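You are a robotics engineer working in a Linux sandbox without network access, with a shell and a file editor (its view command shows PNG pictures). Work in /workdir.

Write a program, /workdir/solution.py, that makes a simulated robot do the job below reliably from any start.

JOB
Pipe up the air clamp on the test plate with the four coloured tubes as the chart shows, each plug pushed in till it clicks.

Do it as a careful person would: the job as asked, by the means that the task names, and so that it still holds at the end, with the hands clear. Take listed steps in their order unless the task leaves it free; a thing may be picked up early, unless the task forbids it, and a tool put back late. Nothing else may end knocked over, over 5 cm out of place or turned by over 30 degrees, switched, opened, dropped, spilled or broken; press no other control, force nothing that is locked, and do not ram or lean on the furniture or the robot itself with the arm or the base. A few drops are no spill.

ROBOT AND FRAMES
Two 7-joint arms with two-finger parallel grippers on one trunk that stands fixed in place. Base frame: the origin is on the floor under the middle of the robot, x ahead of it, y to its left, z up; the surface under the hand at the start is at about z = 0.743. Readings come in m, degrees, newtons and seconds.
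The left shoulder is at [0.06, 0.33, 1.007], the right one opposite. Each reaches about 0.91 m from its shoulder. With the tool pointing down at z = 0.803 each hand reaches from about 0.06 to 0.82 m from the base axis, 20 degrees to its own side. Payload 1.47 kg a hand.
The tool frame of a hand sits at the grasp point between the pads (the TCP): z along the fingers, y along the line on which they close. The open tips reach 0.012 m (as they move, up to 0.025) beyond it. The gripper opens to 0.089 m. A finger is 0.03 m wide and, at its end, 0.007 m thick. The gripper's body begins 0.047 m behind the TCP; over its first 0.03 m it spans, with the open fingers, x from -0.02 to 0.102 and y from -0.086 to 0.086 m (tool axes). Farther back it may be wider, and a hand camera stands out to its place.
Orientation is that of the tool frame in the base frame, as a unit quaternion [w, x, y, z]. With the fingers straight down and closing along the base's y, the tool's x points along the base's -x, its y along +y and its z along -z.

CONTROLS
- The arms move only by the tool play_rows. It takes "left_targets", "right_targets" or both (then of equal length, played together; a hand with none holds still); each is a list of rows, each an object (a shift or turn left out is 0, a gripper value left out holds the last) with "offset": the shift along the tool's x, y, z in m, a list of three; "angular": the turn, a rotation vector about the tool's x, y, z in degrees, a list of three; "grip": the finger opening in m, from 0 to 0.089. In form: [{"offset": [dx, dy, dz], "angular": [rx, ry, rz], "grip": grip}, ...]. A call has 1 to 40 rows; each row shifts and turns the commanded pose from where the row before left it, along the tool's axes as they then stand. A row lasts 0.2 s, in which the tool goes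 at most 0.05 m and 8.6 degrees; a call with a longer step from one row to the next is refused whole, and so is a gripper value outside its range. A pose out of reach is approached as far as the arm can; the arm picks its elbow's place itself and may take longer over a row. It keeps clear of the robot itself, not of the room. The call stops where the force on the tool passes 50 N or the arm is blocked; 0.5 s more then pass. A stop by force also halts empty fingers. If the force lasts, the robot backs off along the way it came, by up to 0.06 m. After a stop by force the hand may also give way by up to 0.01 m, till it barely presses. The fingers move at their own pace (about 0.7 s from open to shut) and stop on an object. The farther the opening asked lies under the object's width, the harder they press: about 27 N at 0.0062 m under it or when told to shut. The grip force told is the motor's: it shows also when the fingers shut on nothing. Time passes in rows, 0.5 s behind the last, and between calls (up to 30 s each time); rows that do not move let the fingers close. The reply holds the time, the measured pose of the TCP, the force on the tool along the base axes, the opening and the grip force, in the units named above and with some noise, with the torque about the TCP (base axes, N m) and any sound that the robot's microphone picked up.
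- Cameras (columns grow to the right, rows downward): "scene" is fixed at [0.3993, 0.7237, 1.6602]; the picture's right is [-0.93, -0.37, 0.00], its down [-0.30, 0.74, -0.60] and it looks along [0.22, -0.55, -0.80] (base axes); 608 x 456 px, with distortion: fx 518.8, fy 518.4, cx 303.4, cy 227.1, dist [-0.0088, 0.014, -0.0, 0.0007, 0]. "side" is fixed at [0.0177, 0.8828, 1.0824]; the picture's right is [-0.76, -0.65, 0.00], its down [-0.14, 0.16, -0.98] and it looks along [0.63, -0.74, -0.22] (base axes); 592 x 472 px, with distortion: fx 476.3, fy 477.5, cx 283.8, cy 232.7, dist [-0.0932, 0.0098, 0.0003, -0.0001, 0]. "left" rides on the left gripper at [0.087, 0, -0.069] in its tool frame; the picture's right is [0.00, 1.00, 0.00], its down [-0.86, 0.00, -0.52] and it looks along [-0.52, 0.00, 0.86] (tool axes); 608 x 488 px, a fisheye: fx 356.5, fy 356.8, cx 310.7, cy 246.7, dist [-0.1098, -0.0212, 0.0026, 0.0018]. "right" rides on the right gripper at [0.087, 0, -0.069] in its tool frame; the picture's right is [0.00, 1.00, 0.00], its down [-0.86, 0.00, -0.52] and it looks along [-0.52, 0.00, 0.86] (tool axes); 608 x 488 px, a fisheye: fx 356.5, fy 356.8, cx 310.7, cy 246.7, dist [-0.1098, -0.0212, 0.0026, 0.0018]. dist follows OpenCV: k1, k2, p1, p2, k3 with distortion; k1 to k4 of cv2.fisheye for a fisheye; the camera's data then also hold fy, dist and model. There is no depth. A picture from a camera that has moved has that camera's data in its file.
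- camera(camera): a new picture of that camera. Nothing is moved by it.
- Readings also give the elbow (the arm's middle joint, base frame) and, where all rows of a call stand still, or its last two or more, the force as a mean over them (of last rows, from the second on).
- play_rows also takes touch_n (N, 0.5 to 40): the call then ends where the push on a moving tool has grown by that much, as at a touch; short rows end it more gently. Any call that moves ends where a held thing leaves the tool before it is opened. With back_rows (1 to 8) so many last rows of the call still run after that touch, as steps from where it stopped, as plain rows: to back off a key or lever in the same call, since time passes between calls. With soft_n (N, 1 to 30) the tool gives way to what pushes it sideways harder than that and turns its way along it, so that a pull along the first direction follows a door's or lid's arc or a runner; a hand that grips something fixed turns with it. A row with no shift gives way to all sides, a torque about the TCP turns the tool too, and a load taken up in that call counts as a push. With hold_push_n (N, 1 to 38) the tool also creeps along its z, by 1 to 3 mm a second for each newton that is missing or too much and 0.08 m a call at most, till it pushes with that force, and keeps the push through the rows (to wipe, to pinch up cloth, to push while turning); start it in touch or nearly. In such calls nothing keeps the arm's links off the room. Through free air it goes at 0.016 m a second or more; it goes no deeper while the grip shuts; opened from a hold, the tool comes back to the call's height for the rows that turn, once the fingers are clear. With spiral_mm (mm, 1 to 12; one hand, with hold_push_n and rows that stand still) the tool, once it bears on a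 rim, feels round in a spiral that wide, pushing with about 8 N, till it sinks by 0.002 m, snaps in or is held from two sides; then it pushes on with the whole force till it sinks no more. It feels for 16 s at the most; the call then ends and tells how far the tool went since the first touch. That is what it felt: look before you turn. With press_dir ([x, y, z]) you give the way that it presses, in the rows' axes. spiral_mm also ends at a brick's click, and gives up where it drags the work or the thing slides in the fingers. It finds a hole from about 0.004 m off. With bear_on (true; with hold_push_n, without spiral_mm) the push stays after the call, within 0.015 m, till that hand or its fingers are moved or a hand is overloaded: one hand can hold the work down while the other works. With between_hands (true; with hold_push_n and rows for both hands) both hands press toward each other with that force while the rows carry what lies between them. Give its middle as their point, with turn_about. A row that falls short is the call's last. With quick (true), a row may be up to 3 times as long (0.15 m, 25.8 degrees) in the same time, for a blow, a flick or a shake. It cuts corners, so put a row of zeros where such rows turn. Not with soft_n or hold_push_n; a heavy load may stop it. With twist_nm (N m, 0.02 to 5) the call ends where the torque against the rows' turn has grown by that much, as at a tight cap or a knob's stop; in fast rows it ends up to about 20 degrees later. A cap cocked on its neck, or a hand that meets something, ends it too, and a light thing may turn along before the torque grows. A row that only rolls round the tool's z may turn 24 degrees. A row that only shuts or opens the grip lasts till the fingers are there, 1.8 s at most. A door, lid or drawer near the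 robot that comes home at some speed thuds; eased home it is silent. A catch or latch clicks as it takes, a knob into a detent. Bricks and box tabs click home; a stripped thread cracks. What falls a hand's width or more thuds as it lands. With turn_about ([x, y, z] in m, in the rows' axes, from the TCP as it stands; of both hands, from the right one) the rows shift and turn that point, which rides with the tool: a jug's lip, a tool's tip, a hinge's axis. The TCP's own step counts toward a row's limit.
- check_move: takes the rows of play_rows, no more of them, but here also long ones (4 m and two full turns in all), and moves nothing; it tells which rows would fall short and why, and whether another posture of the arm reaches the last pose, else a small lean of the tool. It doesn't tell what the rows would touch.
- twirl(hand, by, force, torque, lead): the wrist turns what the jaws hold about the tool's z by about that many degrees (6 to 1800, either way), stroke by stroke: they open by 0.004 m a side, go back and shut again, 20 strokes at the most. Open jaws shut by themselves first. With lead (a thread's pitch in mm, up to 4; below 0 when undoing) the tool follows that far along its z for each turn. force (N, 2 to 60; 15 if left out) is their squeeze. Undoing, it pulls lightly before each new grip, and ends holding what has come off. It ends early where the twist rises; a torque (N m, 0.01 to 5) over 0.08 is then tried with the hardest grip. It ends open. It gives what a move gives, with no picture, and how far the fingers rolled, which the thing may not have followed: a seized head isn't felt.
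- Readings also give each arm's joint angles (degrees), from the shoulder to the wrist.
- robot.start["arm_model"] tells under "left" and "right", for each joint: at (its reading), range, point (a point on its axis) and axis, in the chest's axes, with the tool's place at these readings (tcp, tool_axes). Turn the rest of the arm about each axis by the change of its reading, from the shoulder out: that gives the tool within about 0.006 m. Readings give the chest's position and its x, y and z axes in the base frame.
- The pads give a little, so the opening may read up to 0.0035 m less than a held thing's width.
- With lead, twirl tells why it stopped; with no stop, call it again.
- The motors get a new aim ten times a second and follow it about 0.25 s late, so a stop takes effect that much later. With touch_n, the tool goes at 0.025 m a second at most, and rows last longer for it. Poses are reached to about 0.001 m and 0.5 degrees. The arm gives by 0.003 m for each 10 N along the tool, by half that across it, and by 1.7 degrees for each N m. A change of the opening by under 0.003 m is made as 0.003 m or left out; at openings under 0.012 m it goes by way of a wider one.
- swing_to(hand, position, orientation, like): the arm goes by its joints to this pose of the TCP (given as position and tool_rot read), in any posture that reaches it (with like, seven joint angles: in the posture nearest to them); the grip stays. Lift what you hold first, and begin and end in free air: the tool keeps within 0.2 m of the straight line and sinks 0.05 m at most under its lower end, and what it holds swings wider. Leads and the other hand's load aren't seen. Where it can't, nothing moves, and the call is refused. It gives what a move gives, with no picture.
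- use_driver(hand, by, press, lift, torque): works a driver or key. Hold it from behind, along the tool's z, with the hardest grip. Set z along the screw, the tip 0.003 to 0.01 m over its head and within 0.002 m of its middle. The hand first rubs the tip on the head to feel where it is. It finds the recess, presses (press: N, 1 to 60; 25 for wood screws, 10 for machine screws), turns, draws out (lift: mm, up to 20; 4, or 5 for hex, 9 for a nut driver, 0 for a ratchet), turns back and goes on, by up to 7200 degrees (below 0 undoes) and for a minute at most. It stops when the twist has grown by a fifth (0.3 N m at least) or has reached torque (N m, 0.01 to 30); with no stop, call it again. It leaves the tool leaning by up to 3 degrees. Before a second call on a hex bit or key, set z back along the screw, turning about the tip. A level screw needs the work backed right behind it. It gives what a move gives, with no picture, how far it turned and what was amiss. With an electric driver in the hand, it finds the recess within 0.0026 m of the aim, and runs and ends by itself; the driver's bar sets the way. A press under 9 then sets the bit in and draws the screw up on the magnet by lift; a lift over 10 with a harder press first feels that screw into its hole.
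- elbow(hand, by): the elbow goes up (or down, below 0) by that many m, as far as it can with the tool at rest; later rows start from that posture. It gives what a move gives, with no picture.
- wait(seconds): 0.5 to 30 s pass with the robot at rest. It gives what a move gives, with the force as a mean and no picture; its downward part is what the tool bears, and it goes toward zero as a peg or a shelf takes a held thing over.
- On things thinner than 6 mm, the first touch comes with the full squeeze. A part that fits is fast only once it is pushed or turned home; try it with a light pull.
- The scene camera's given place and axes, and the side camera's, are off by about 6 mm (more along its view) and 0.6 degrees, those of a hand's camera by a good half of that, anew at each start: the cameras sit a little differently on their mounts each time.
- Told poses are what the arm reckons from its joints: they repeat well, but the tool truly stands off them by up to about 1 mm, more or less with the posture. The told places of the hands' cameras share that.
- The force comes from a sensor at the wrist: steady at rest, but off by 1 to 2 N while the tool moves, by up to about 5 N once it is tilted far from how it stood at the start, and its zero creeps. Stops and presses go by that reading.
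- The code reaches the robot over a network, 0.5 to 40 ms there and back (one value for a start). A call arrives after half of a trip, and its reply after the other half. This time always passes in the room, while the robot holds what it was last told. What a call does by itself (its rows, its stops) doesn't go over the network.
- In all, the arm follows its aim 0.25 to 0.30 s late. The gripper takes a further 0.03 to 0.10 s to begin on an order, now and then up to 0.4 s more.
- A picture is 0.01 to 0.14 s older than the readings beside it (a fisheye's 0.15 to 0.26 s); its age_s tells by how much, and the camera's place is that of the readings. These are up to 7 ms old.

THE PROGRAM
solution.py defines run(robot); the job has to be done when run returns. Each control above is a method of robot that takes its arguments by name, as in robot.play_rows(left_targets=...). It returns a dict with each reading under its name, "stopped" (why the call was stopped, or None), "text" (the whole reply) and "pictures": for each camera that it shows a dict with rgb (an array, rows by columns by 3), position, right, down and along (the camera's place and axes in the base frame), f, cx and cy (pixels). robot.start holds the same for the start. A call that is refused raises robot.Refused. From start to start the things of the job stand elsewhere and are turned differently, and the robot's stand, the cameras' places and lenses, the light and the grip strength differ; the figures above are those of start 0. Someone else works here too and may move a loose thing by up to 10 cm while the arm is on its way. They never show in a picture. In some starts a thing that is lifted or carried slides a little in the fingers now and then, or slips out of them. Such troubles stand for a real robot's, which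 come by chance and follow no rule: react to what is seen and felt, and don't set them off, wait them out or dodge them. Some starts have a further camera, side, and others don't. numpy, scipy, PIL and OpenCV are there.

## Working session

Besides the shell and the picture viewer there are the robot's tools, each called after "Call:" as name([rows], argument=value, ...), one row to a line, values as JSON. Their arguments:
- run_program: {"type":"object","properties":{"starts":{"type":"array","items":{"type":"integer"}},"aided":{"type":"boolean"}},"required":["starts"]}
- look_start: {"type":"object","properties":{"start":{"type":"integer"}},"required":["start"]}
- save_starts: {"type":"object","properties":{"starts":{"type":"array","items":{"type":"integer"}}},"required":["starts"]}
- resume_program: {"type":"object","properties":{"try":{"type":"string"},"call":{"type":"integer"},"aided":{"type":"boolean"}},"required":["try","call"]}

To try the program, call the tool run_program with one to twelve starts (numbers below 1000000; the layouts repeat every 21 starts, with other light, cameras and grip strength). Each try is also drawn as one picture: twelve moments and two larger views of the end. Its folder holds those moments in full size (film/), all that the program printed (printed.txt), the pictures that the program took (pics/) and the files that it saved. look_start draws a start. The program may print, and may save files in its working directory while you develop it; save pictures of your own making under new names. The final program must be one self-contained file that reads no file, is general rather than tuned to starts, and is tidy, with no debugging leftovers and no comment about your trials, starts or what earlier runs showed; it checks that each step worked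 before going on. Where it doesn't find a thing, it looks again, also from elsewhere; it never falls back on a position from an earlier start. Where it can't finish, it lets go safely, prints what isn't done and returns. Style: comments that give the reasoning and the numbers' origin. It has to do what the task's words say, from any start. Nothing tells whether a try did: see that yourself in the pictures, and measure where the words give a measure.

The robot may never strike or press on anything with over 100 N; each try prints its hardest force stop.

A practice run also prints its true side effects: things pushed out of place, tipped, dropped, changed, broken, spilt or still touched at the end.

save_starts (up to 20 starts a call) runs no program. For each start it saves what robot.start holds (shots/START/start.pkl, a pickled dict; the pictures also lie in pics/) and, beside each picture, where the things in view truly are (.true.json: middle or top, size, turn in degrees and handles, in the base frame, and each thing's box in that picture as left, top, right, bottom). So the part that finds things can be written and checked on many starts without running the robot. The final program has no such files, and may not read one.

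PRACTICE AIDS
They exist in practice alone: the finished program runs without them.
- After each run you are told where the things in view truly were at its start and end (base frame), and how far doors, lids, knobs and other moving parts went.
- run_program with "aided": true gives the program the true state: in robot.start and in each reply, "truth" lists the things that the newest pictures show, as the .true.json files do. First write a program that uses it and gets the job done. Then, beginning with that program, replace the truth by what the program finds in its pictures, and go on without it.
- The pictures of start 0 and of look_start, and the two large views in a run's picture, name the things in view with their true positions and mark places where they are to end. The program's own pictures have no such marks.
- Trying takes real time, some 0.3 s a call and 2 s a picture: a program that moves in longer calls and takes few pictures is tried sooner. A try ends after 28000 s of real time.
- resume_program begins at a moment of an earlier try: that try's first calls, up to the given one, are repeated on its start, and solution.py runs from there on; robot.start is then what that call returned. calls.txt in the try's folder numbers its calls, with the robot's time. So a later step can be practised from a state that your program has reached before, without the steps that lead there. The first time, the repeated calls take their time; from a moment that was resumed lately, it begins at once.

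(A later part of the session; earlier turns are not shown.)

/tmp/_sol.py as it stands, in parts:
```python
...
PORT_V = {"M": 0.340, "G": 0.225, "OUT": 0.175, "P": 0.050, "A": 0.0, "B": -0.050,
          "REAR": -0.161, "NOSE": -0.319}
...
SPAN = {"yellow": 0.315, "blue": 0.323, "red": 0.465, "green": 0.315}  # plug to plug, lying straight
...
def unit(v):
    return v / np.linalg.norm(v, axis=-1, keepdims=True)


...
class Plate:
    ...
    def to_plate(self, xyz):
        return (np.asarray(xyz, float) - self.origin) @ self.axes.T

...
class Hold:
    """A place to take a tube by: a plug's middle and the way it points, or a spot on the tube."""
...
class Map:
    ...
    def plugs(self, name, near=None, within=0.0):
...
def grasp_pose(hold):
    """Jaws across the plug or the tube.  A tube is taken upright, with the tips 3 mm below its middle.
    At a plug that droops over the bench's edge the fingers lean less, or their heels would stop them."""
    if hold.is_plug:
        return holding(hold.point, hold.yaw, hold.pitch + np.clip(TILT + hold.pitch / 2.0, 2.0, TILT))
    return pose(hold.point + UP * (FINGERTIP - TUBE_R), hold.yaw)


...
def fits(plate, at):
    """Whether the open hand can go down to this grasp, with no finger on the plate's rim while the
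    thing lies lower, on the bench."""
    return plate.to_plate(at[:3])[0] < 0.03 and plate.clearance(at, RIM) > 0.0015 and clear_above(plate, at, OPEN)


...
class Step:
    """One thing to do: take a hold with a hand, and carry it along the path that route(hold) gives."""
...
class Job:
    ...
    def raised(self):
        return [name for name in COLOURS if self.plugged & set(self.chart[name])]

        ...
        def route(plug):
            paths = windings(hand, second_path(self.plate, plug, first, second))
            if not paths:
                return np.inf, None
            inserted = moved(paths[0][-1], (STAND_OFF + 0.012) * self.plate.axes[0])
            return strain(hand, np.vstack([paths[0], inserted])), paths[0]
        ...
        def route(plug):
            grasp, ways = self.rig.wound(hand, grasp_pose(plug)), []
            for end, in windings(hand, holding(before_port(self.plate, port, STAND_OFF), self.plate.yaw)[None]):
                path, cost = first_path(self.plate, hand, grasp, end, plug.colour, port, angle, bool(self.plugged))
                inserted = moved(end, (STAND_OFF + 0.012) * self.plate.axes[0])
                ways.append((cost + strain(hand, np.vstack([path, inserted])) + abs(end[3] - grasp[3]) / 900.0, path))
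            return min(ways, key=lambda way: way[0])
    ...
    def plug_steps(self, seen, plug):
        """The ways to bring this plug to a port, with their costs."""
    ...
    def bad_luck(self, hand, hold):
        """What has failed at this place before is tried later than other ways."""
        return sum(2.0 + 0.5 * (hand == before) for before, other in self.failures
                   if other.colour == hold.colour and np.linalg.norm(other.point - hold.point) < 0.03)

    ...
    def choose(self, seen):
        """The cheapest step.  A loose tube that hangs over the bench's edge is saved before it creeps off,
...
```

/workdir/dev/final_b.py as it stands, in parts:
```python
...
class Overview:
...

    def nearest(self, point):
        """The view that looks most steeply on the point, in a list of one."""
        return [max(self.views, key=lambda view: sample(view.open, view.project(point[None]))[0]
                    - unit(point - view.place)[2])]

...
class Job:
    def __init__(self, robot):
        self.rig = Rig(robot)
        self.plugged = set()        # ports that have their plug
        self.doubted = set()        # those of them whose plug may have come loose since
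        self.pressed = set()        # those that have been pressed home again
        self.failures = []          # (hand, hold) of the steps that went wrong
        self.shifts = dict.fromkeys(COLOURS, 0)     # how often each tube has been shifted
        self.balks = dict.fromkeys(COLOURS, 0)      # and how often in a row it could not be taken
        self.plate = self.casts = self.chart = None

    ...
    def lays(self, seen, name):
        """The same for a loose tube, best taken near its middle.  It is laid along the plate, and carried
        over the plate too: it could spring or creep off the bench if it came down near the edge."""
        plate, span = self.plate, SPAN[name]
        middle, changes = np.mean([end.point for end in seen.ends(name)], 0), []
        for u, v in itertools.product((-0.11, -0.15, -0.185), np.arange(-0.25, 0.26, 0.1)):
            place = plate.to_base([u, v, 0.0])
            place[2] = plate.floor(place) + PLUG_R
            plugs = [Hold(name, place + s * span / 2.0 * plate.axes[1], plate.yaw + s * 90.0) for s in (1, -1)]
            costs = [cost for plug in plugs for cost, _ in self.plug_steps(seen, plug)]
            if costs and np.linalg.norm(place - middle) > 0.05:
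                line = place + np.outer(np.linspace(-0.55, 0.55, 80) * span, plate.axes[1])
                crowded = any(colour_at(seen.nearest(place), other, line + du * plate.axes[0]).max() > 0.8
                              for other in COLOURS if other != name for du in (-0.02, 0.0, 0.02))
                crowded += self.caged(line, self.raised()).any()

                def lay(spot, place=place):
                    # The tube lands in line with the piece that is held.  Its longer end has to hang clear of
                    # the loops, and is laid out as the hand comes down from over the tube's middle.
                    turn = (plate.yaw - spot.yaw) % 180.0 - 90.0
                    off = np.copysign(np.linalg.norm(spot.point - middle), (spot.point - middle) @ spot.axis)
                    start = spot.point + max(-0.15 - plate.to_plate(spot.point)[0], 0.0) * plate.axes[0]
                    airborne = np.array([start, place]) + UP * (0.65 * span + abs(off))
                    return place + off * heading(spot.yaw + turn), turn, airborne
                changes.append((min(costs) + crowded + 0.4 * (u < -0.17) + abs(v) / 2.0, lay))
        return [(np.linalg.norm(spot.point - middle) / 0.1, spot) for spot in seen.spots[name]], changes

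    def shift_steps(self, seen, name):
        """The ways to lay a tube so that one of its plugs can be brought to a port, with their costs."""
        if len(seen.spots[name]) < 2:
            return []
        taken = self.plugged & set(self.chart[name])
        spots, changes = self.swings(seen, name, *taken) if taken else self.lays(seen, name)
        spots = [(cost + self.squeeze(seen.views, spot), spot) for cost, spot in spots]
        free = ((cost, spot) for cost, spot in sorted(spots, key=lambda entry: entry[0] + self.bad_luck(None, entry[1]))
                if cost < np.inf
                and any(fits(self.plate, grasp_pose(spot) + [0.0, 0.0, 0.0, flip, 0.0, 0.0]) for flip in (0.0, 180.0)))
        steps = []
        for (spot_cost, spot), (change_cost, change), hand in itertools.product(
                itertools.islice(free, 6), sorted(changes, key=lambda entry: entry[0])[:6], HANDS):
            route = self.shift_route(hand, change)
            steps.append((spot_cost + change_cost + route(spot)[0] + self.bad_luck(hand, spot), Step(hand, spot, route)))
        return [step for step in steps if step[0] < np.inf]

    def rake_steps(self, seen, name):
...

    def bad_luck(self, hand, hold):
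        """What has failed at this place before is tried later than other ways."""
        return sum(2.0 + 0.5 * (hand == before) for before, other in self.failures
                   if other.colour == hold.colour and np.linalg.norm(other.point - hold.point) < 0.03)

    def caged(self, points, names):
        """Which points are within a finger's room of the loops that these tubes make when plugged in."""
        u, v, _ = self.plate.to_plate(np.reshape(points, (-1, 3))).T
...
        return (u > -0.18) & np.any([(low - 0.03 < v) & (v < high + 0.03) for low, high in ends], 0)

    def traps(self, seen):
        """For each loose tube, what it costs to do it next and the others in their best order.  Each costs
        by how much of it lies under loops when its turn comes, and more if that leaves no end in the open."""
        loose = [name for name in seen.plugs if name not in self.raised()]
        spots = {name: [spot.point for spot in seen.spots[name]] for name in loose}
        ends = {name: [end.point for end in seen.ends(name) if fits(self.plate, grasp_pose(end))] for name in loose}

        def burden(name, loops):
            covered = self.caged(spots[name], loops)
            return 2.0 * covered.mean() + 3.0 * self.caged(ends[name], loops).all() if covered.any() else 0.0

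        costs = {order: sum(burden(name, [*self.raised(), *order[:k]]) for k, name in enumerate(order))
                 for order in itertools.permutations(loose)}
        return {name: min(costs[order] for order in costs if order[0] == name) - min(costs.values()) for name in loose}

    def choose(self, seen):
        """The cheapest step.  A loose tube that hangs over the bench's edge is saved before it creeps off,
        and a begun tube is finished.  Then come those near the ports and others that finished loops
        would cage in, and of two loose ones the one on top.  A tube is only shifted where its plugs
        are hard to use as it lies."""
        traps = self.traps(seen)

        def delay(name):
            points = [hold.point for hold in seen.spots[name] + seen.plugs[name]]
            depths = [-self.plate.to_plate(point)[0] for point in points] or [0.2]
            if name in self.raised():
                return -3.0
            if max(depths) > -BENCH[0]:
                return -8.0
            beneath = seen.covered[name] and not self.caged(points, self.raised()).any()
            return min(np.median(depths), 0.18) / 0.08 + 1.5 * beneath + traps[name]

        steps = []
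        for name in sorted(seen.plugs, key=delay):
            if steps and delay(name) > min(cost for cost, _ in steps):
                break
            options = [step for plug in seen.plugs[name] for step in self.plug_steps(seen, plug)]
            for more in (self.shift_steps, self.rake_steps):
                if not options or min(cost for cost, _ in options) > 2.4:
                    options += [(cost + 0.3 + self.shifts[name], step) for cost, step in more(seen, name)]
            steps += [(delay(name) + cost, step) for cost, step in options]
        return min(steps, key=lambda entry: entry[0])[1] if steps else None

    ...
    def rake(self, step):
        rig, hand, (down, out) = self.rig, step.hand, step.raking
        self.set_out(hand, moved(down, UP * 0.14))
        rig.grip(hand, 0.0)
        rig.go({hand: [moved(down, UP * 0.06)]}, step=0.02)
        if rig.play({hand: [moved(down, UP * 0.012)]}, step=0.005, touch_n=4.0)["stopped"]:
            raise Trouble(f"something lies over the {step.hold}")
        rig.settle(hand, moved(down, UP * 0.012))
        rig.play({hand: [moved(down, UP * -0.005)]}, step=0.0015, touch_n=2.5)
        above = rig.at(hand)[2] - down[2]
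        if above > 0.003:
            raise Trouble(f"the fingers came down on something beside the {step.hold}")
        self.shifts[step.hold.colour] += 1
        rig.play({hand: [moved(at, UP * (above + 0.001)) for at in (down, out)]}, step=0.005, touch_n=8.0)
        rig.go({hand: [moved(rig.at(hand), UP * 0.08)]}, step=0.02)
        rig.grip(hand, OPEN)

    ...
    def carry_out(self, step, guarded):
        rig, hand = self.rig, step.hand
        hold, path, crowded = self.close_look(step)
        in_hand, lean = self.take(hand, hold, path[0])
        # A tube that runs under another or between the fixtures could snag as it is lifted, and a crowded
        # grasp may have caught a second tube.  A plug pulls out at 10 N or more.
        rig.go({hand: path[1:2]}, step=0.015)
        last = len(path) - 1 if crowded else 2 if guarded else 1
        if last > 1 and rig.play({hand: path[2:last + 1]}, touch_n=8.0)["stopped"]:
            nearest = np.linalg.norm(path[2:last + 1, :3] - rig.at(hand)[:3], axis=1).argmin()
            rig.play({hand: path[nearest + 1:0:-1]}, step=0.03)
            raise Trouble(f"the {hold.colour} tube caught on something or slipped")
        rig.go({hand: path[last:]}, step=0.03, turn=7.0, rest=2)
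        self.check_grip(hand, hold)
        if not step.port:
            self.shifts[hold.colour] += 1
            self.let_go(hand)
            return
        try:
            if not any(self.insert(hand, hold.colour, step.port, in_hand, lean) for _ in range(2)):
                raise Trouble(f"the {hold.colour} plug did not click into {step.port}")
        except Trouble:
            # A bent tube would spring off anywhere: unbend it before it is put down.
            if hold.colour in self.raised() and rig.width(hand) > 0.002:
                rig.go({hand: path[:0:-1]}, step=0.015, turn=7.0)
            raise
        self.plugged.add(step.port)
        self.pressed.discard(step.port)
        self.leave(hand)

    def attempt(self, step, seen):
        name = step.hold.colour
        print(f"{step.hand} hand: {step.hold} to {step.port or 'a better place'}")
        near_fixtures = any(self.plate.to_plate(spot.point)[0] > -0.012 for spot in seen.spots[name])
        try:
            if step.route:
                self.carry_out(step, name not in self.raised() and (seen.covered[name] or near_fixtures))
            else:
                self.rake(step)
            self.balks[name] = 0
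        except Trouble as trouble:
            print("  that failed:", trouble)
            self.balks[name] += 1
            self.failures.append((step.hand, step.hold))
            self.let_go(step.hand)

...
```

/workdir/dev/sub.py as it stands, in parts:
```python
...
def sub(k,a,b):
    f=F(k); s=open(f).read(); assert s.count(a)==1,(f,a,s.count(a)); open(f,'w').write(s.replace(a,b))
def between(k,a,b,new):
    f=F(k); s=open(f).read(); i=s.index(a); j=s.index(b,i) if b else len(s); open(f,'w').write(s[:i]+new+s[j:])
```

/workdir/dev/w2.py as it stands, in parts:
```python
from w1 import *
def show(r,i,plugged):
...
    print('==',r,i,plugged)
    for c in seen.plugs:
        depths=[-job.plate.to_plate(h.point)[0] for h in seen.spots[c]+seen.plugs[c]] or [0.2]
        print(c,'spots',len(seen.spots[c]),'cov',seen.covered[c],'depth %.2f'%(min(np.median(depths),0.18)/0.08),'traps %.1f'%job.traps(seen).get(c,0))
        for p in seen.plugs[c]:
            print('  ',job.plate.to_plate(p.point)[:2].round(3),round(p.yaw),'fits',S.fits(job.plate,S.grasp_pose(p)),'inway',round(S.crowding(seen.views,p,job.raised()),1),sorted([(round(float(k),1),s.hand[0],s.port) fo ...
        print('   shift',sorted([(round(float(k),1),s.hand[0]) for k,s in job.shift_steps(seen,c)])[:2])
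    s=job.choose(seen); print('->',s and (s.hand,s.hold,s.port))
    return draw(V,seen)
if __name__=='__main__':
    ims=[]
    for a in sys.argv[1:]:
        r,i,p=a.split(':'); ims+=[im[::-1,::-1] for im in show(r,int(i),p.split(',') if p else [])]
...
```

Call:
resume_program(try="032_start311", call=306)

```text
start 311: the program ran to its end; ended at 536 s after 8 calls; force stops 0; side effects: cp green tube is still touched; picture: runs/033_start311/film.png
truly, at the start (base frame, m): yellow air tube middle [0.628, -0.204, 0.752]; yellow plug middle [0.653, -0.049, 0.759], turned -165.0 degrees; yellow plug middle [0.626, -0.361, 0.752], turned -6.0 degrees; blue air tube middle [0.618, 0.148, 0.75]; blue plug middle [0.645, 0.308, 0.752], turned -13.0 degrees; blue plug middle [0.575, -0.009, 0.752], turned 168.0 degrees; red air tube middle [0.683, -0.202, 0.75]; red plug middle [0.639, 0.025, 0.753], turned 21.0 degrees; red plug middle [0.698, -0.434, 0.752], turned -175.0 degrees; green air tube middle [0.657, 0.288, 0.756]; green plug middle [0.539, 0.391, 0.752], turned 51.0 degrees; green plug middle [0.792, 0.207, 0.752], turned -123.0 degrees
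truly, at the end (base frame, m): yellow air tube middle [0.623, 0.239, 0.779]; yellow plug middle [0.701, 0.174, 0.79], turned 93.0 degrees; yellow plug middle [0.702, 0.291, 0.79], turned 90.0 degrees; blue air tube middle [0.623, 0.057, 0.771]; blue plug middle [0.702, 0.125, 0.79], turned 68.0 degrees; blue plug middle [0.702, 0.0, 0.79], turned 97.0 degrees; red air tube middle [0.613, -0.21, 0.773]; red plug middle [0.702, -0.05, 0.789], turned 69.0 degrees; red plug middle [0.702, -0.369, 0.79], turned -96.0 degrees; green air tube middle [0.531, -0.027, 0.755]; green plug middle [0.519, 0.093, 0.762], turned 177.0 degrees; green plug middle [0.593, 0.0, 0.76], turned 150.0 degrees; piping chart middle [0.93, 0.043, 0.873], turned -93.0 degrees
[ 0.524  0.038  0.782 89.838  0.162  0.   ] 0.0051
```

```bash
cd /workdir && ls runs/033_start311/pics | grep png; python3 -c "
from PIL import Image; import glob
f=sorted(glob.glob('runs/033_start311/pics/*.png'))
c=Image.new('RGB',(1500,800))
c.paste(Image.open([x for x in f if 'scene' in x][0]).crop((150,80,470,400)).resize((800,800),Image.LANCZOS),(0,0)); c.paste(Image.open([x for x in f if 'left' in x][-1]).rotate(180),(820,0)); c.save('view/z.png')"
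```

```text
349_scene.png
350_left.png
352_scene.png
354_scene.png
356_scene.png
```

View /workdir/view/z.png

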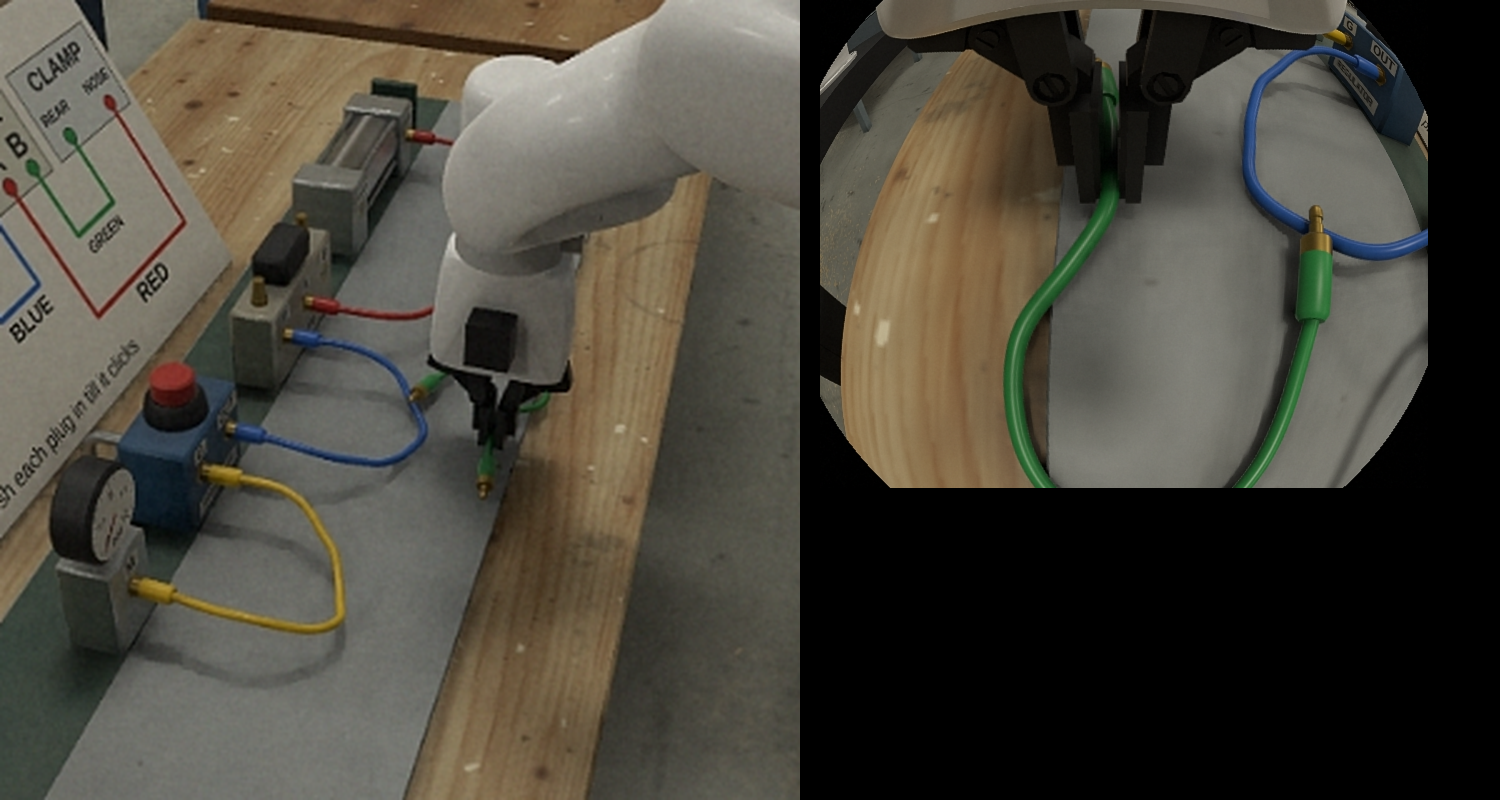

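```bash
cd /workdir/dev && python3 w2.py 308:70:M,G,OUT,P,A,NOSE 308:75:M,G,OUT,P,A,NOSE,B 308:79:M,G,OUT,P,A,NOSE,B 308:83:M,G,OUT,P,A,NOSE,B; head -30 ../runs/032_start308/printed.txt
```

```text
== 308 70 ['M', 'G', 'OUT', 'P', 'A', 'NOSE']
green spots 13 cov True depth 1.58 traps 0.0
   [-0.198  0.166] 238 fits True inway 0.0 [(1.1, 'r', 'B'), (1.2, 'r', 'B')]
   [-0.127  0.428] 90 fits True inway 0.0 []
   shift [(1.7, 'l'), (1.7, 'l')]
-> ('right', green plug at [0.511 0.164 0.753], 'B')
== 308 75 ['M', 'G', 'OUT', 'P', 'A', 'NOSE', 'B']
green spots 16 cov False depth 2.14 traps 0.0
   [-0.215 -0.18 ] 248 fits False inway 0.0 []
   shift [(0.2, 'l'), (0.2, 'r')]
-> ('right', green tube at [ 0.504 -0.163  0.749], None)
== 308 79 ['M', 'G', 'OUT', 'P', 'A', 'NOSE', 'B']
green spots 15 cov False depth 2.08 traps 0.0
   [-0.213 -0.17 ] 250 fits False inway 0.0 []
   shift [(0.2, 'l'), (0.2, 'r')]
-> ('left', green tube at [ 0.504 -0.154  0.749], None)
== 308 83 ['M', 'G', 'OUT', 'P', 'A', 'NOSE', 'B']
green spots 17 cov False depth 2.07 traps 0.0
   [-0.213 -0.167] 249 fits False inway 0.0 []
   shift [(0.2, 'l'), (0.3, 'r')]
-> ('left', green tube at [ 0.505 -0.148  0.749], None)
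the chart shows yellow from M to G, blue from OUT to P, red from A to NOSE, green from B to REAR
left hand: green tube at [0.643 0.202 0.749] to a better place
right hand: yellow tube at [ 0.636 -0.185  0.749] to a better place
left hand: yellow plug at [0.574 0.004 0.753] to G
left hand: yellow plug at [0.394 0.183 0.747] to M
right hand: red plug at [0.59  0.044 0.753] to NOSE
left hand: red plug at [ 0.376 -0.038  0.747] to A
  that failed: the fingers came down on something beside the red plug at [ 0.372 -0.034  0.733]
right hand: red tube at [ 0.434 -0.116  0.743] to a better place
left hand: red plug at [0.459 0.013 0.747] to A
left hand: green tube at [0.642 0.277 0.749] to a better place
left hand: blue plug at [0.579 0.377 0.753] to P
left hand: blue plug at [0.383 0.087 0.747] to OUT
left hand: green tube at [0.615 0.282 0.749] to a better place
  that failed: the green tube caught on something or slipped
left hand: green tube at [0.621 0.138 0.749] to a better place
  that failed: the green tube at [0.621 0.138 0.749] is gone or out of reach
left hand: green tube at [0.602 0.285 0.749] to a better place
  that failed: the green tube caught on something or slipped
right hand: green plug at [0.511 0.166 0.753] to B
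left hand: green tube at [ 0.503 -0.163  0.749] to a better place
left hand: green tube at [ 0.504 -0.152  0.749] to a better place
left hand: green tube at [ 0.506 -0.148  0.749] to a better place
left hand: green tube at [ 0.501 -0.151  0.749] to a better place
left hand: green tube at [ 0.507 -0.129  0.749] to a better place
left hand: green tube at [ 0.506 -0.135  0.749] to a better place
left hand: green tube at [ 0.504 -0.148  0.749] to a better place
left hand: green tube at [ 0.503 -0.151  0.749] to a better place
left hand: green tube at [ 0.507 -0.134  0.749] to a better place
left hand: green tube at [ 0.504 -0.151  0.749] to a better place
```

View /workdir/view/z.png

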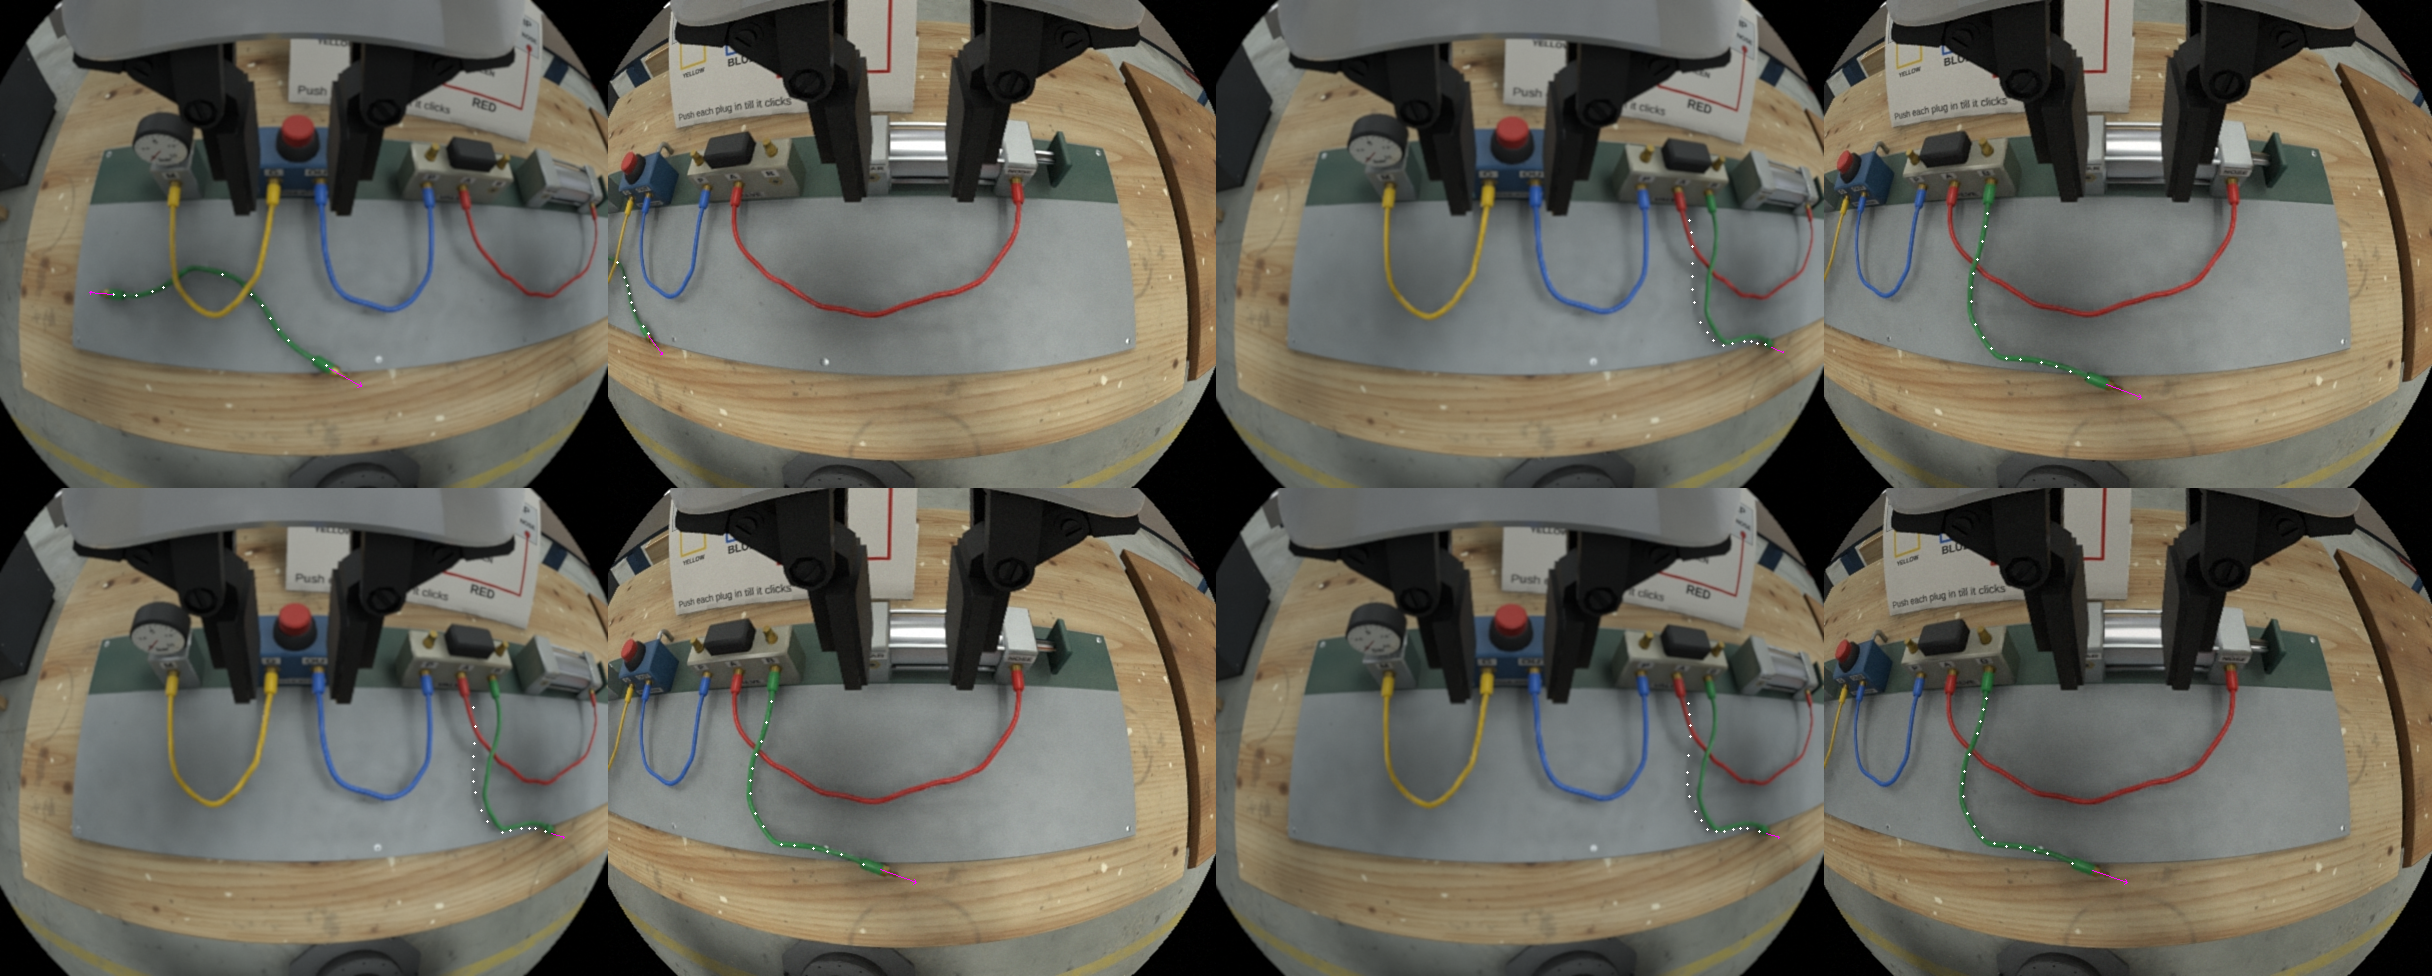

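```bash
cd /workdir/dev && python3 w2.py 308:12: 308:14: 308:18: 308:46:M,G,A,NOSE 308:48:M,G,A,NOSE 311:12: 311:16: 311:38:M,G,A,NOSE
```

```text
== 308 12 []
yellow spots 18 cov False depth 0.85 traps 0.0
   [-0.123 -0.318] 261 fits True inway 0.0 []
   [-0.054 -0.011] 75 fits False inway 0.0 []
   shift [(1.3, 'r'), (1.4, 'r')]
blue spots 18 cov False depth 1.65 traps 5.4
   [-0.132  0.38 ] 86 fits True inway 0.0 [(0.4, 'l', 'P'), (0.6, 'l', 'P')]
   [-0.154  0.061] 267 fits True inway 0.0 [(0.6, 'l', 'P'), (0.8, 'l', 'P')]
   shift [(0.7, 'l'), (0.7, 'l')]
red spots 22 cov True depth 0.55 traps 2.8
   [-0.12   0.043] 105 fits True inway 0.0 [(1.5, 'r', 'NOSE'), (1.8, 'r', 'A')]
   [-0.037 -0.41 ] 277 fits False inway 0.0 []
   shift [(2.3, 'r'), (2.4, 'r')]
green spots 16 cov False depth 0.29 traps 0.7
   [-0.087  0.145] 255 fits True inway 0.0 []
   [-0.     0.443] 73 fits False inway 0.0 []
   shift [(2.1, 'l'), (2.1, 'l')]
-> ('left', green tube at [0.644 0.202 0.749], None)
== 308 14 []
yellow spots 18 cov False depth 0.82 traps 0.0
   [-0.123 -0.318] 260 fits True inway 0.0 []
   [-0.054 -0.011] 74 fits False inway 0.0 []
   shift [(1.1, 'r'), (1.2, 'r')]
blue spots 16 cov False depth 1.71 traps 5.3
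   [-0.156  0.059] 275 fits True inway 0.0 [(0.6, 'l', 'P'), (0.8, 'l', 'P')]
   [-0.131  0.381] 79 fits True inway 0.0 [(0.4, 'l', 'P'), (0.6, 'l', 'P')]
   shift [(0.9, 'l'), (1.1, 'l')]
red spots 23 cov True depth 0.55 traps 2.7
   [-0.12   0.043] 105 fits True inway 0.0 [(1.5, 'r', 'NOSE'), (1.8, 'r', 'A')]
   [-0.037 -0.41 ] 277 fits False inway 0.0 []
   shift [(2.3, 'r'), (2.3, 'r')]
green spots 18 cov False depth 0.80 traps 0.6
   [-0.139  0.147] 253 fits True inway 0.3 []
   [-0.005  0.431] 56 fits False inway 0.0 []
   shift [(0.6, 'l'), (0.6, 'l')]
-> ('right', yellow tube at [ 0.638 -0.182  0.749], None)
== 308 18 []
yellow spots 17 cov False depth 1.70 traps 0.0
   [-0.136  0.004] 84 fits True inway 0.0 [(0.8, 'l', 'G'), (1.0, 'l', 'G')]
   [-0.144 -0.312] 273 fits True inway 0.0 []
   shift [(1.0, 'r'), (1.1, 'r')]
blue spots 17 cov False depth 1.70 traps 5.3
   [-0.131  0.381] 80 fits True inway 0.0 [(0.4, 'l', 'P'), (0.6, 'l', 'P')]
   [-0.156  0.059] 275 fits True inway 0.0 [(0.6, 'l', 'P'), (0.8, 'l', 'P')]
   shift [(1.1, 'l'), (1.1, 'l')]
red spots 24 cov False depth 0.54 traps 2.5
   [-0.12   0.044] 105 fits True inway 0.0 [(1.5, 'r', 'NOSE'), (1.8, 'r', 'A')]
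   [-0.037 -0.41 ] 277 fits False inway 0.0 []
   shift [(2.5, 'r'), (2.5, 'r')]
green spots 17 cov False depth 0.85 traps 0.5
   [-0.139  0.146] 253 fits True inway 0.2 []
   [-0.005  0.431] 56 fits False inway 0.0 []
   shift [(1.0, 'l'), (1.0, 'l')]
-> ('left', yellow plug at [0.574 0.002 0.753], 'G')
== 308 46 ['M', 'G', 'A', 'NOSE']
blue spots 16 cov True depth 1.73 traps 3.4
   [-0.156  0.059] 276 fits True inway 0.0 [(0.8, 'l', 'P'), (0.9, 'l', 'P')]
   [-0.131  0.381] 80 fits True inway 0.0 [(0.4, 'l', 'P'), (0.6, 'l', 'P')]
   shift [(1.9, 'l'), (1.9, 'l')]
green spots 17 cov True depth 0.87 traps 0.0
   [-0.139  0.146] 253 fits True inway 0.1 []
   [-0.006  0.431] 56 fits False inway 0.0 []
   shift [(2.9, 'l'), (2.9, 'l')]
-> ('left', green tube at [0.639 0.273 0.749], None)
== 308 48 ['M', 'G', 'A', 'NOSE']
blue spots 18 cov False depth 1.79 traps 0.4
   [-0.131  0.377] 75 fits True inway 0.0 [(0.4, 'l', 'P'), (0.6, 'l', 'P')]
   [-0.158  0.056] 277 fits True inway 0.0 [(0.8, 'l', 'P'), (0.9, 'l', 'P')]
   shift [(1.5, 'l'), (1.5, 'l')]
green spots 18 cov True depth 1.20 traps 0.0
   [-0.145  0.133] 262 fits True inway 0.9 []
   [-0.075  0.437] 72 fits True inway 0.0 []
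   shift [(1.2, 'l'), (1.3, 'l')]
-> ('left', blue plug at [0.577 0.376 0.753], 'P')Traceback (most recent call last):
  File "/workdir/dev/w2.py", line 16, in <module>
    r,i,p=a.split(':'); ims+=[im[::-1,::-1] for im in show(r,int(i),p.split(',') if p else [])]
                                                      ~~~~^^^^^^^^^^^^^^^^^^^^^^^^^^^^^^^^^^^^
  File "/workdir/dev/w2.py", line 3, in show
    job,V=mkjob(r,[i,i+1],plugged); job.plate.set_plugs(job.plugged); seen=S.Overview(V,job.plate,job.chart,job.plugged)
          ~~~~~^^^^^^^^^^^^^^^^^^^
  File "/workdir/dev/w1.py", line 5, in mkjob
    pl,m=platef(r); job=S.Job(FakeRobot()); job.plate=pl; job.chart={"yellow": ("M", "G"), "blue": ("OUT", "P"), "red": ("A", "NOSE"), "green": ("B", "REAR")}; job.plugged=set(plugged); V=[view(r,i) for i in idx]
         ~~~~~~^^^
  File "/workdir/dev/lib.py", line 20, in platef
    o,y,m=pickle.load(open(rundir(run)+'/plate.pkl','rb')); return S.Plate(o,y),m
                      ~~~~^^^^^^^^^^^^^^^^^^^^^^^^^^^^^^^
FileNotFoundError: [Errno 2] No such file or directory: '/workdir/runs/033_start311/plate.pkl'
```

View /workdir/view/z.png

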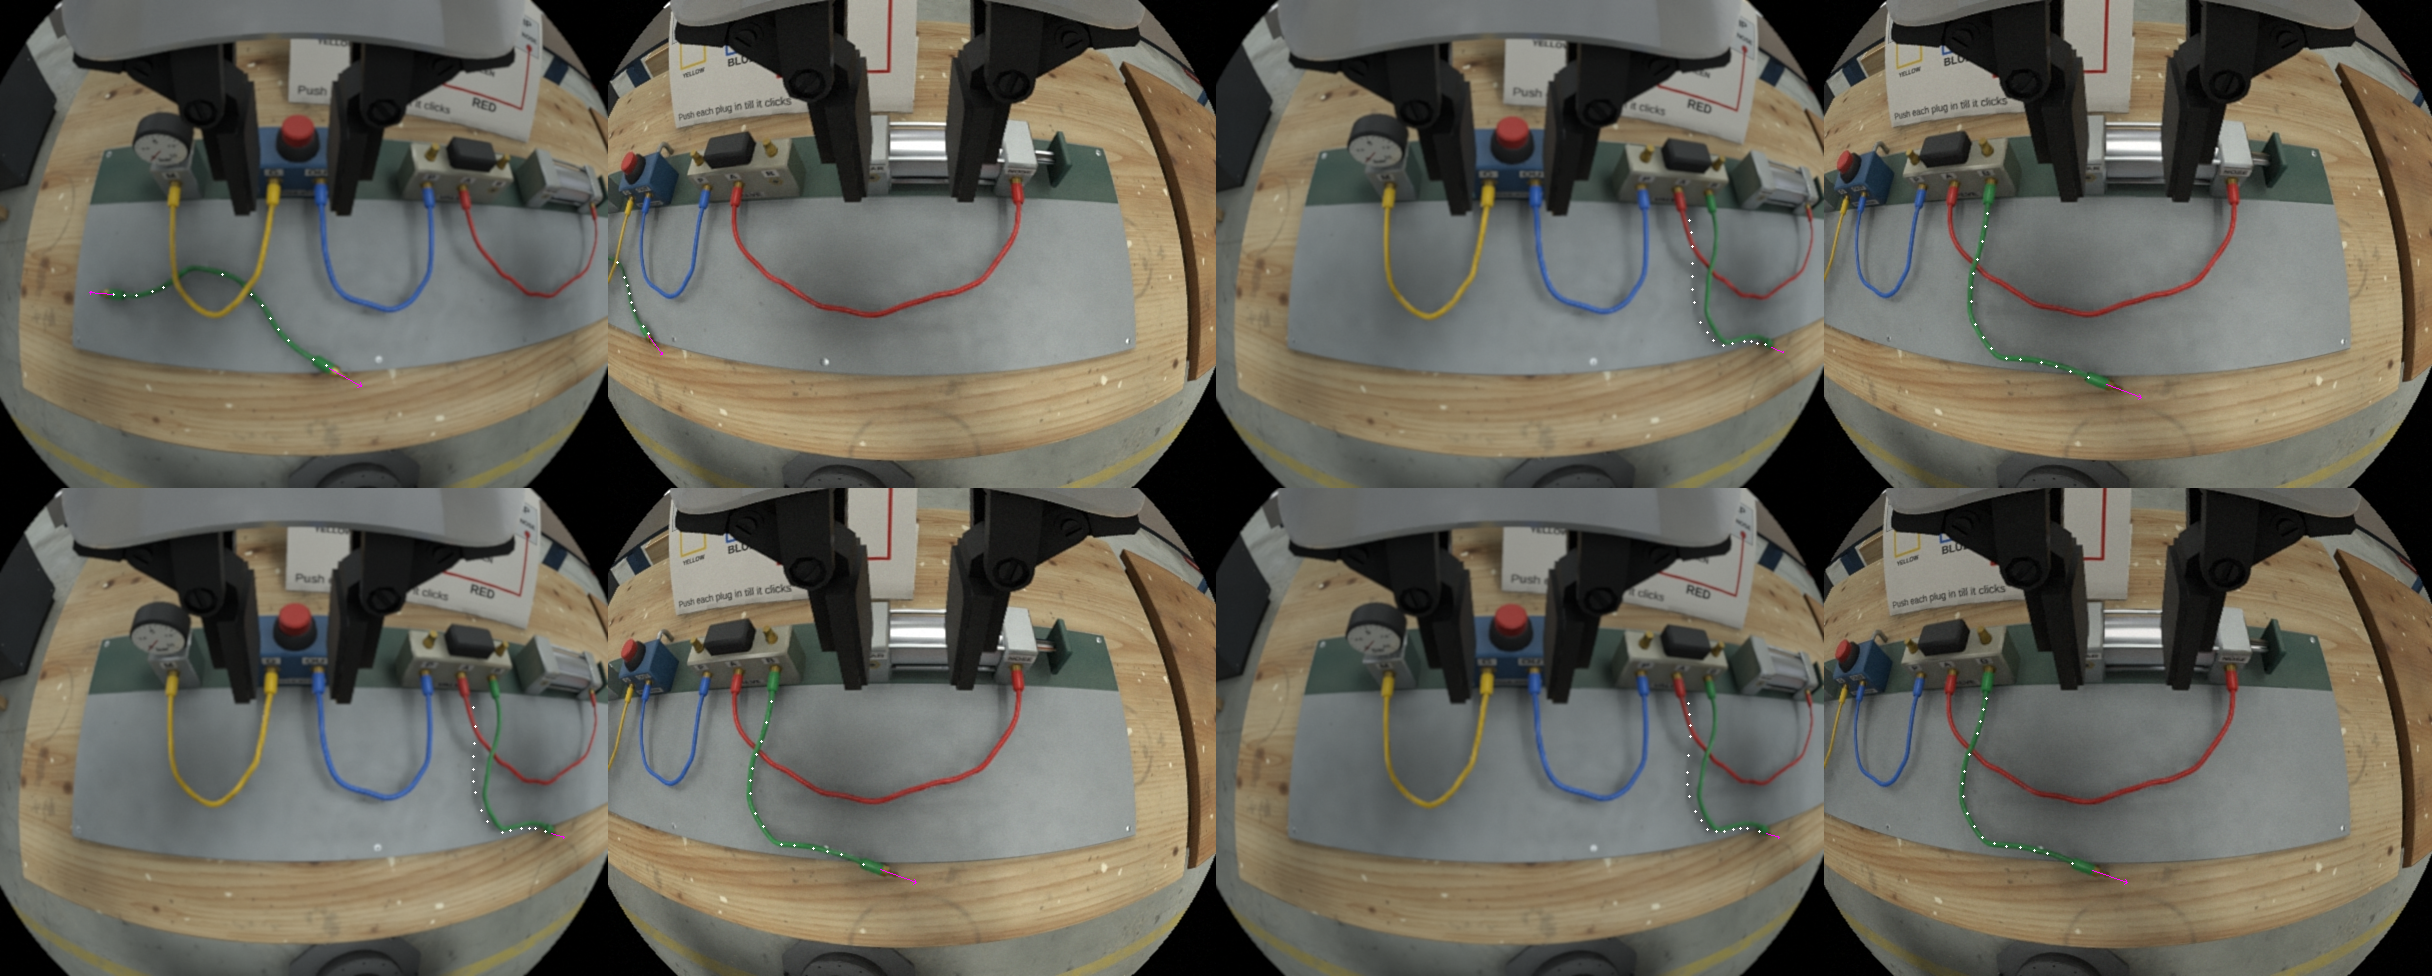

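```bash
cd /workdir && cp -r src src_bak_032 && cd dev && cat > t.py <<'E'
from sub import *
sub(7,'''    def nearest(self, point):''','''    def middle(self, name):
        """Between those two.  If only one of them is a plug, the other end may be hidden."""
        a, b = sorted(self.ends(name), key=lambda end: end.is_plug)
        return (a.point + b.point) / 2.0 if a.is_plug == b.is_plug else b.point + SPAN[name] / 2.0 * unit(a.point - b.point)

    def nearest(self, point):''')
sub(8,'''        self.failures = []          # (hand, hold) of the steps that went wrong
''','''        self.tried = []             # (hand, hold) where a step went wrong, or a shift began or ended
''')
sub(8,'''        middle, changes = np.mean([end.point for end in seen.ends(name)], 0), []
''','''        middle, ends, changes = seen.middle(name), [end.point for end in seen.ends(name)], []
''')
sub(8,'''                    # The tube lands in line with the piece that is held.  Its longer end has to hang clear of
                    # the loops, and is laid out as the hand comes down from over the tube's middle.
''','''                    # The tube lands in line with the piece that is held.  Its longer end, seen or not, has to
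                    # hang clear of the loops, and is laid out as the hand comes down from over the middle.
''')
sub(8,'''UP * (0.65 * span + abs(off))''','''UP * (span - np.linalg.norm(ends - spot.point, axis=1).min() + 0.05)''')
sub(8,'''        return [(np.linalg.norm(spot.point - middle) / 0.1, spot) for spot in seen.spots[name]], changes
''','''
        def pinned(spot):       # lifted where loops hold it down on both sides, a tube would kink
            along = (under_loops - spot.point) @ spot.axis
            return (along < 0.005).any() and (along > -0.005).any()

        points = np.array([spot.point for spot in seen.spots[name]])
        under_loops = points[self.caged(points, self.raised(), 0.0)]
        return [(np.linalg.norm(spot.point - middle) / 0.1 + 4.0 * pinned(spot), spot) for spot in seen.spots[name]], changes
''')
sub(8,'''            steps.append((spot_cost + change_cost + route(spot)[0] + self.bad_luck(hand, spot), Step(hand, spot, route)))
        return [step for step in steps if step[0] < np.inf]
''','''            cost, path = route(spot)
            if cost < np.inf:
                cost += self.bad_luck(hand, spot) + self.bad_luck(None, Hold(name, path[-1, :3], 0.0, is_plug=False))
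                steps.append((cost + spot_cost + change_cost, Step(hand, spot, route)))
        return steps
''')
between(8,'    def bad_luck(self, hand, hold):','    def choose(self, seen):','''    def bad_luck(self, hand, hold):
        """What has been tried at this place before, evidently in vain, is put off for other ways."""
        return sum(2.0 + 0.5 * (hand == before) for before, other in self.tried
                   if (other.colour, other.is_plug) == (hold.colour, hold.is_plug)
                   and np.linalg.norm((other.point - hold.point)[:2]) < 0.03)

    def caged(self, points, names, room=0.03):
        """Which points are inside the loops that these tubes make when plugged in, or too near to them to
        leave room for a finger.  A loop reaches 0.12 out from the ports, and its bend may sag 0.03 farther."""
        u, v, _ = self.plate.to_plate(np.reshape(points, (-1, 3))).T
        ends = [sorted(PORT_V[port] for port in self.chart[name]) for name in names]
        return (u > -0.12 - 2.0 * room) & np.any([(low - room < v) & (v < high + room) for low, high in ends], 0)

    def traps(self, seen, direct):
        """For each loose tube, what it costs to do it next and the others in their best order.  Each costs
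        by how much of it lies under loops when its turn comes.  It costs more for each loop over it if
        it has to be shifted first, as no direct step is left for it, and more if no end is in the open."""
        loose = [name for name in seen.plugs if name not in self.raised()]
        spots = {name: [spot.point for spot in seen.spots[name]] for name in loose}
        ends = {name: [end.point for end in seen.ends(name) if fits(self.plate, grasp_pose(end))] for name in loose}

        def burden(name, loops):
            covered = self.caged(spots[name], loops)
            if not covered.any():
                return 0.0
            needs_shift = self.caged([step.hold.point for _, step in direct[name]], loops).all()
            over_it = sum(self.caged(spots[name], [loop], 0.0).any() for loop in loops)
            return 2.0 * covered.mean() + 3.0 * needs_shift * over_it + 3.0 * self.caged(ends[name], loops).all()

        costs = {order: sum(burden(name, [*self.raised(), *order[:k]]) for k, name in enumerate(order))
                 for order in itertools.permutations(loose)}
        return {name: min(costs[order] for order in costs if order[0] == name) - min(costs.values()) for name in loose}

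''')
sub(8,'''        traps = self.traps(seen)
''','''        direct = {name: [step for plug in plugs for step in self.plug_steps(seen, plug)] for name, plugs in seen.plugs.items()}
        traps = self.traps(seen, direct)
''')
sub(8,'''            options = [step for plug in seen.plugs[name] for step in self.plug_steps(seen, plug)]
''','''            options = direct[name]
''')
sub(8,'''        self.shifts[step.hold.colour] += 1
''','''        self.shifts[step.hold.colour] += 1
        self.tried.append((hand, step.hold))
''')
sub(8,'''            self.shifts[hold.colour] += 1
''','''            self.shifts[hold.colour] += 1
            self.tried += [(hand, hold), (hand, Hold(hold.colour, path[-1, :3], 0.0, is_plug=False))]
''')
sub(8,'self.failures.append(','self.tried.append(')
E
python3 t.py; cat sub.py; sed -i 's/job.traps(seen).get(c,0)/job.traps(seen,{n:[s for p in seen.plugs[n] for s in job.plug_steps(seen,p)] for n in seen.plugs}).get(c,0)/' w2.py; time python3 w2.py 308:12: 308:14: 308:18: 308:46:M,G,A,NOSE 308:48:M,G,A,NOSE 032_start311:12: 032_start311:16: 032_start311:38:M,G,A,NOSE 032_start311:56:M,G,A,NOSE,P,OUT | grep -v "^   "
```

```text
import glob
def F(k): return glob.glob(f'/workdir/src/p{k}_*.py')[0]
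def sub(k,a,b):
    f=F(k); s=open(f).read(); assert s.count(a)==1,(f,a,s.count(a)); open(f,'w').write(s.replace(a,b))
def between(k,a,b,new):
    f=F(k); s=open(f).read(); i=s.index(a); j=s.index(b,i) if b else len(s); open(f,'w').write(s[:i]+new+s[j:])
== 308 12 []
yellow spots 18 cov False depth 0.85 traps 0.0
blue spots 18 cov False depth 1.65 traps 8.4
red spots 22 cov True depth 0.55 traps 5.8
green spots 16 cov False depth 0.29 traps 0.7
-> ('right', yellow tube at [ 0.634 -0.188  0.749], None)
== 308 14 []
yellow spots 18 cov False depth 0.82 traps 0.0
blue spots 16 cov False depth 1.71 traps 5.3
red spots 23 cov True depth 0.55 traps 5.7
green spots 18 cov False depth 0.80 traps 0.6
-> ('right', yellow tube at [ 0.638 -0.182  0.749], None)
== 308 18 []
yellow spots 17 cov False depth 1.70 traps 2.5
blue spots 17 cov False depth 1.70 traps 7.7
red spots 24 cov False depth 0.54 traps 2.0
green spots 17 cov False depth 0.85 traps 0.0
-> ('left', green tube at [0.648 0.289 0.749], None)
== 308 46 ['M', 'G', 'A', 'NOSE']
blue spots 16 cov True depth 1.73 traps 3.4
green spots 17 cov True depth 0.87 traps 0.0
-> ('left', green tube at [0.639 0.273 0.749], None)
== 308 48 ['M', 'G', 'A', 'NOSE']
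blue spots 18 cov False depth 1.79 traps 0.4
green spots 18 cov True depth 1.20 traps 0.0
-> ('left', blue plug at [0.577 0.376 0.753], 'P')
== 032_start311 12 []
yellow spots 19 cov False depth 1.04 traps 0.0
blue spots 17 cov False depth 1.02 traps 5.4
red spots 20 cov True depth 0.20 traps 6.0
green spots 13 cov False depth 1.19 traps 6.8
-> ('right', yellow tube at [ 0.617 -0.207  0.75 ], None)
== 032_start311 16 []
yellow spots 19 cov False depth 1.82 traps 0.0
blue spots 18 cov False depth 1.04 traps 5.3
red spots 20 cov True depth 0.26 traps 5.8
green spots 12 cov False depth 1.14 traps 3.8
-> ('left', yellow plug at [ 0.602 -0.064  0.753], 'G')
== 032_start311 38 ['M', 'G', 'A', 'NOSE']
blue spots 18 cov True depth 1.10 traps 0.0
green spots 13 cov True depth 1.21 traps 0.0
-> ('right', blue plug at [ 0.576 -0.009  0.753], 'P')
== 032_start311 56 ['M', 'G', 'A', 'NOSE', 'P', 'OUT']
green spots 10 cov True depth 1.70 traps 0.0
-> ('left', green tube at [0.562 0.281 0.75 ], None)
real	1m59.052s
user	1m58.931s
sys	0m0.319s
```

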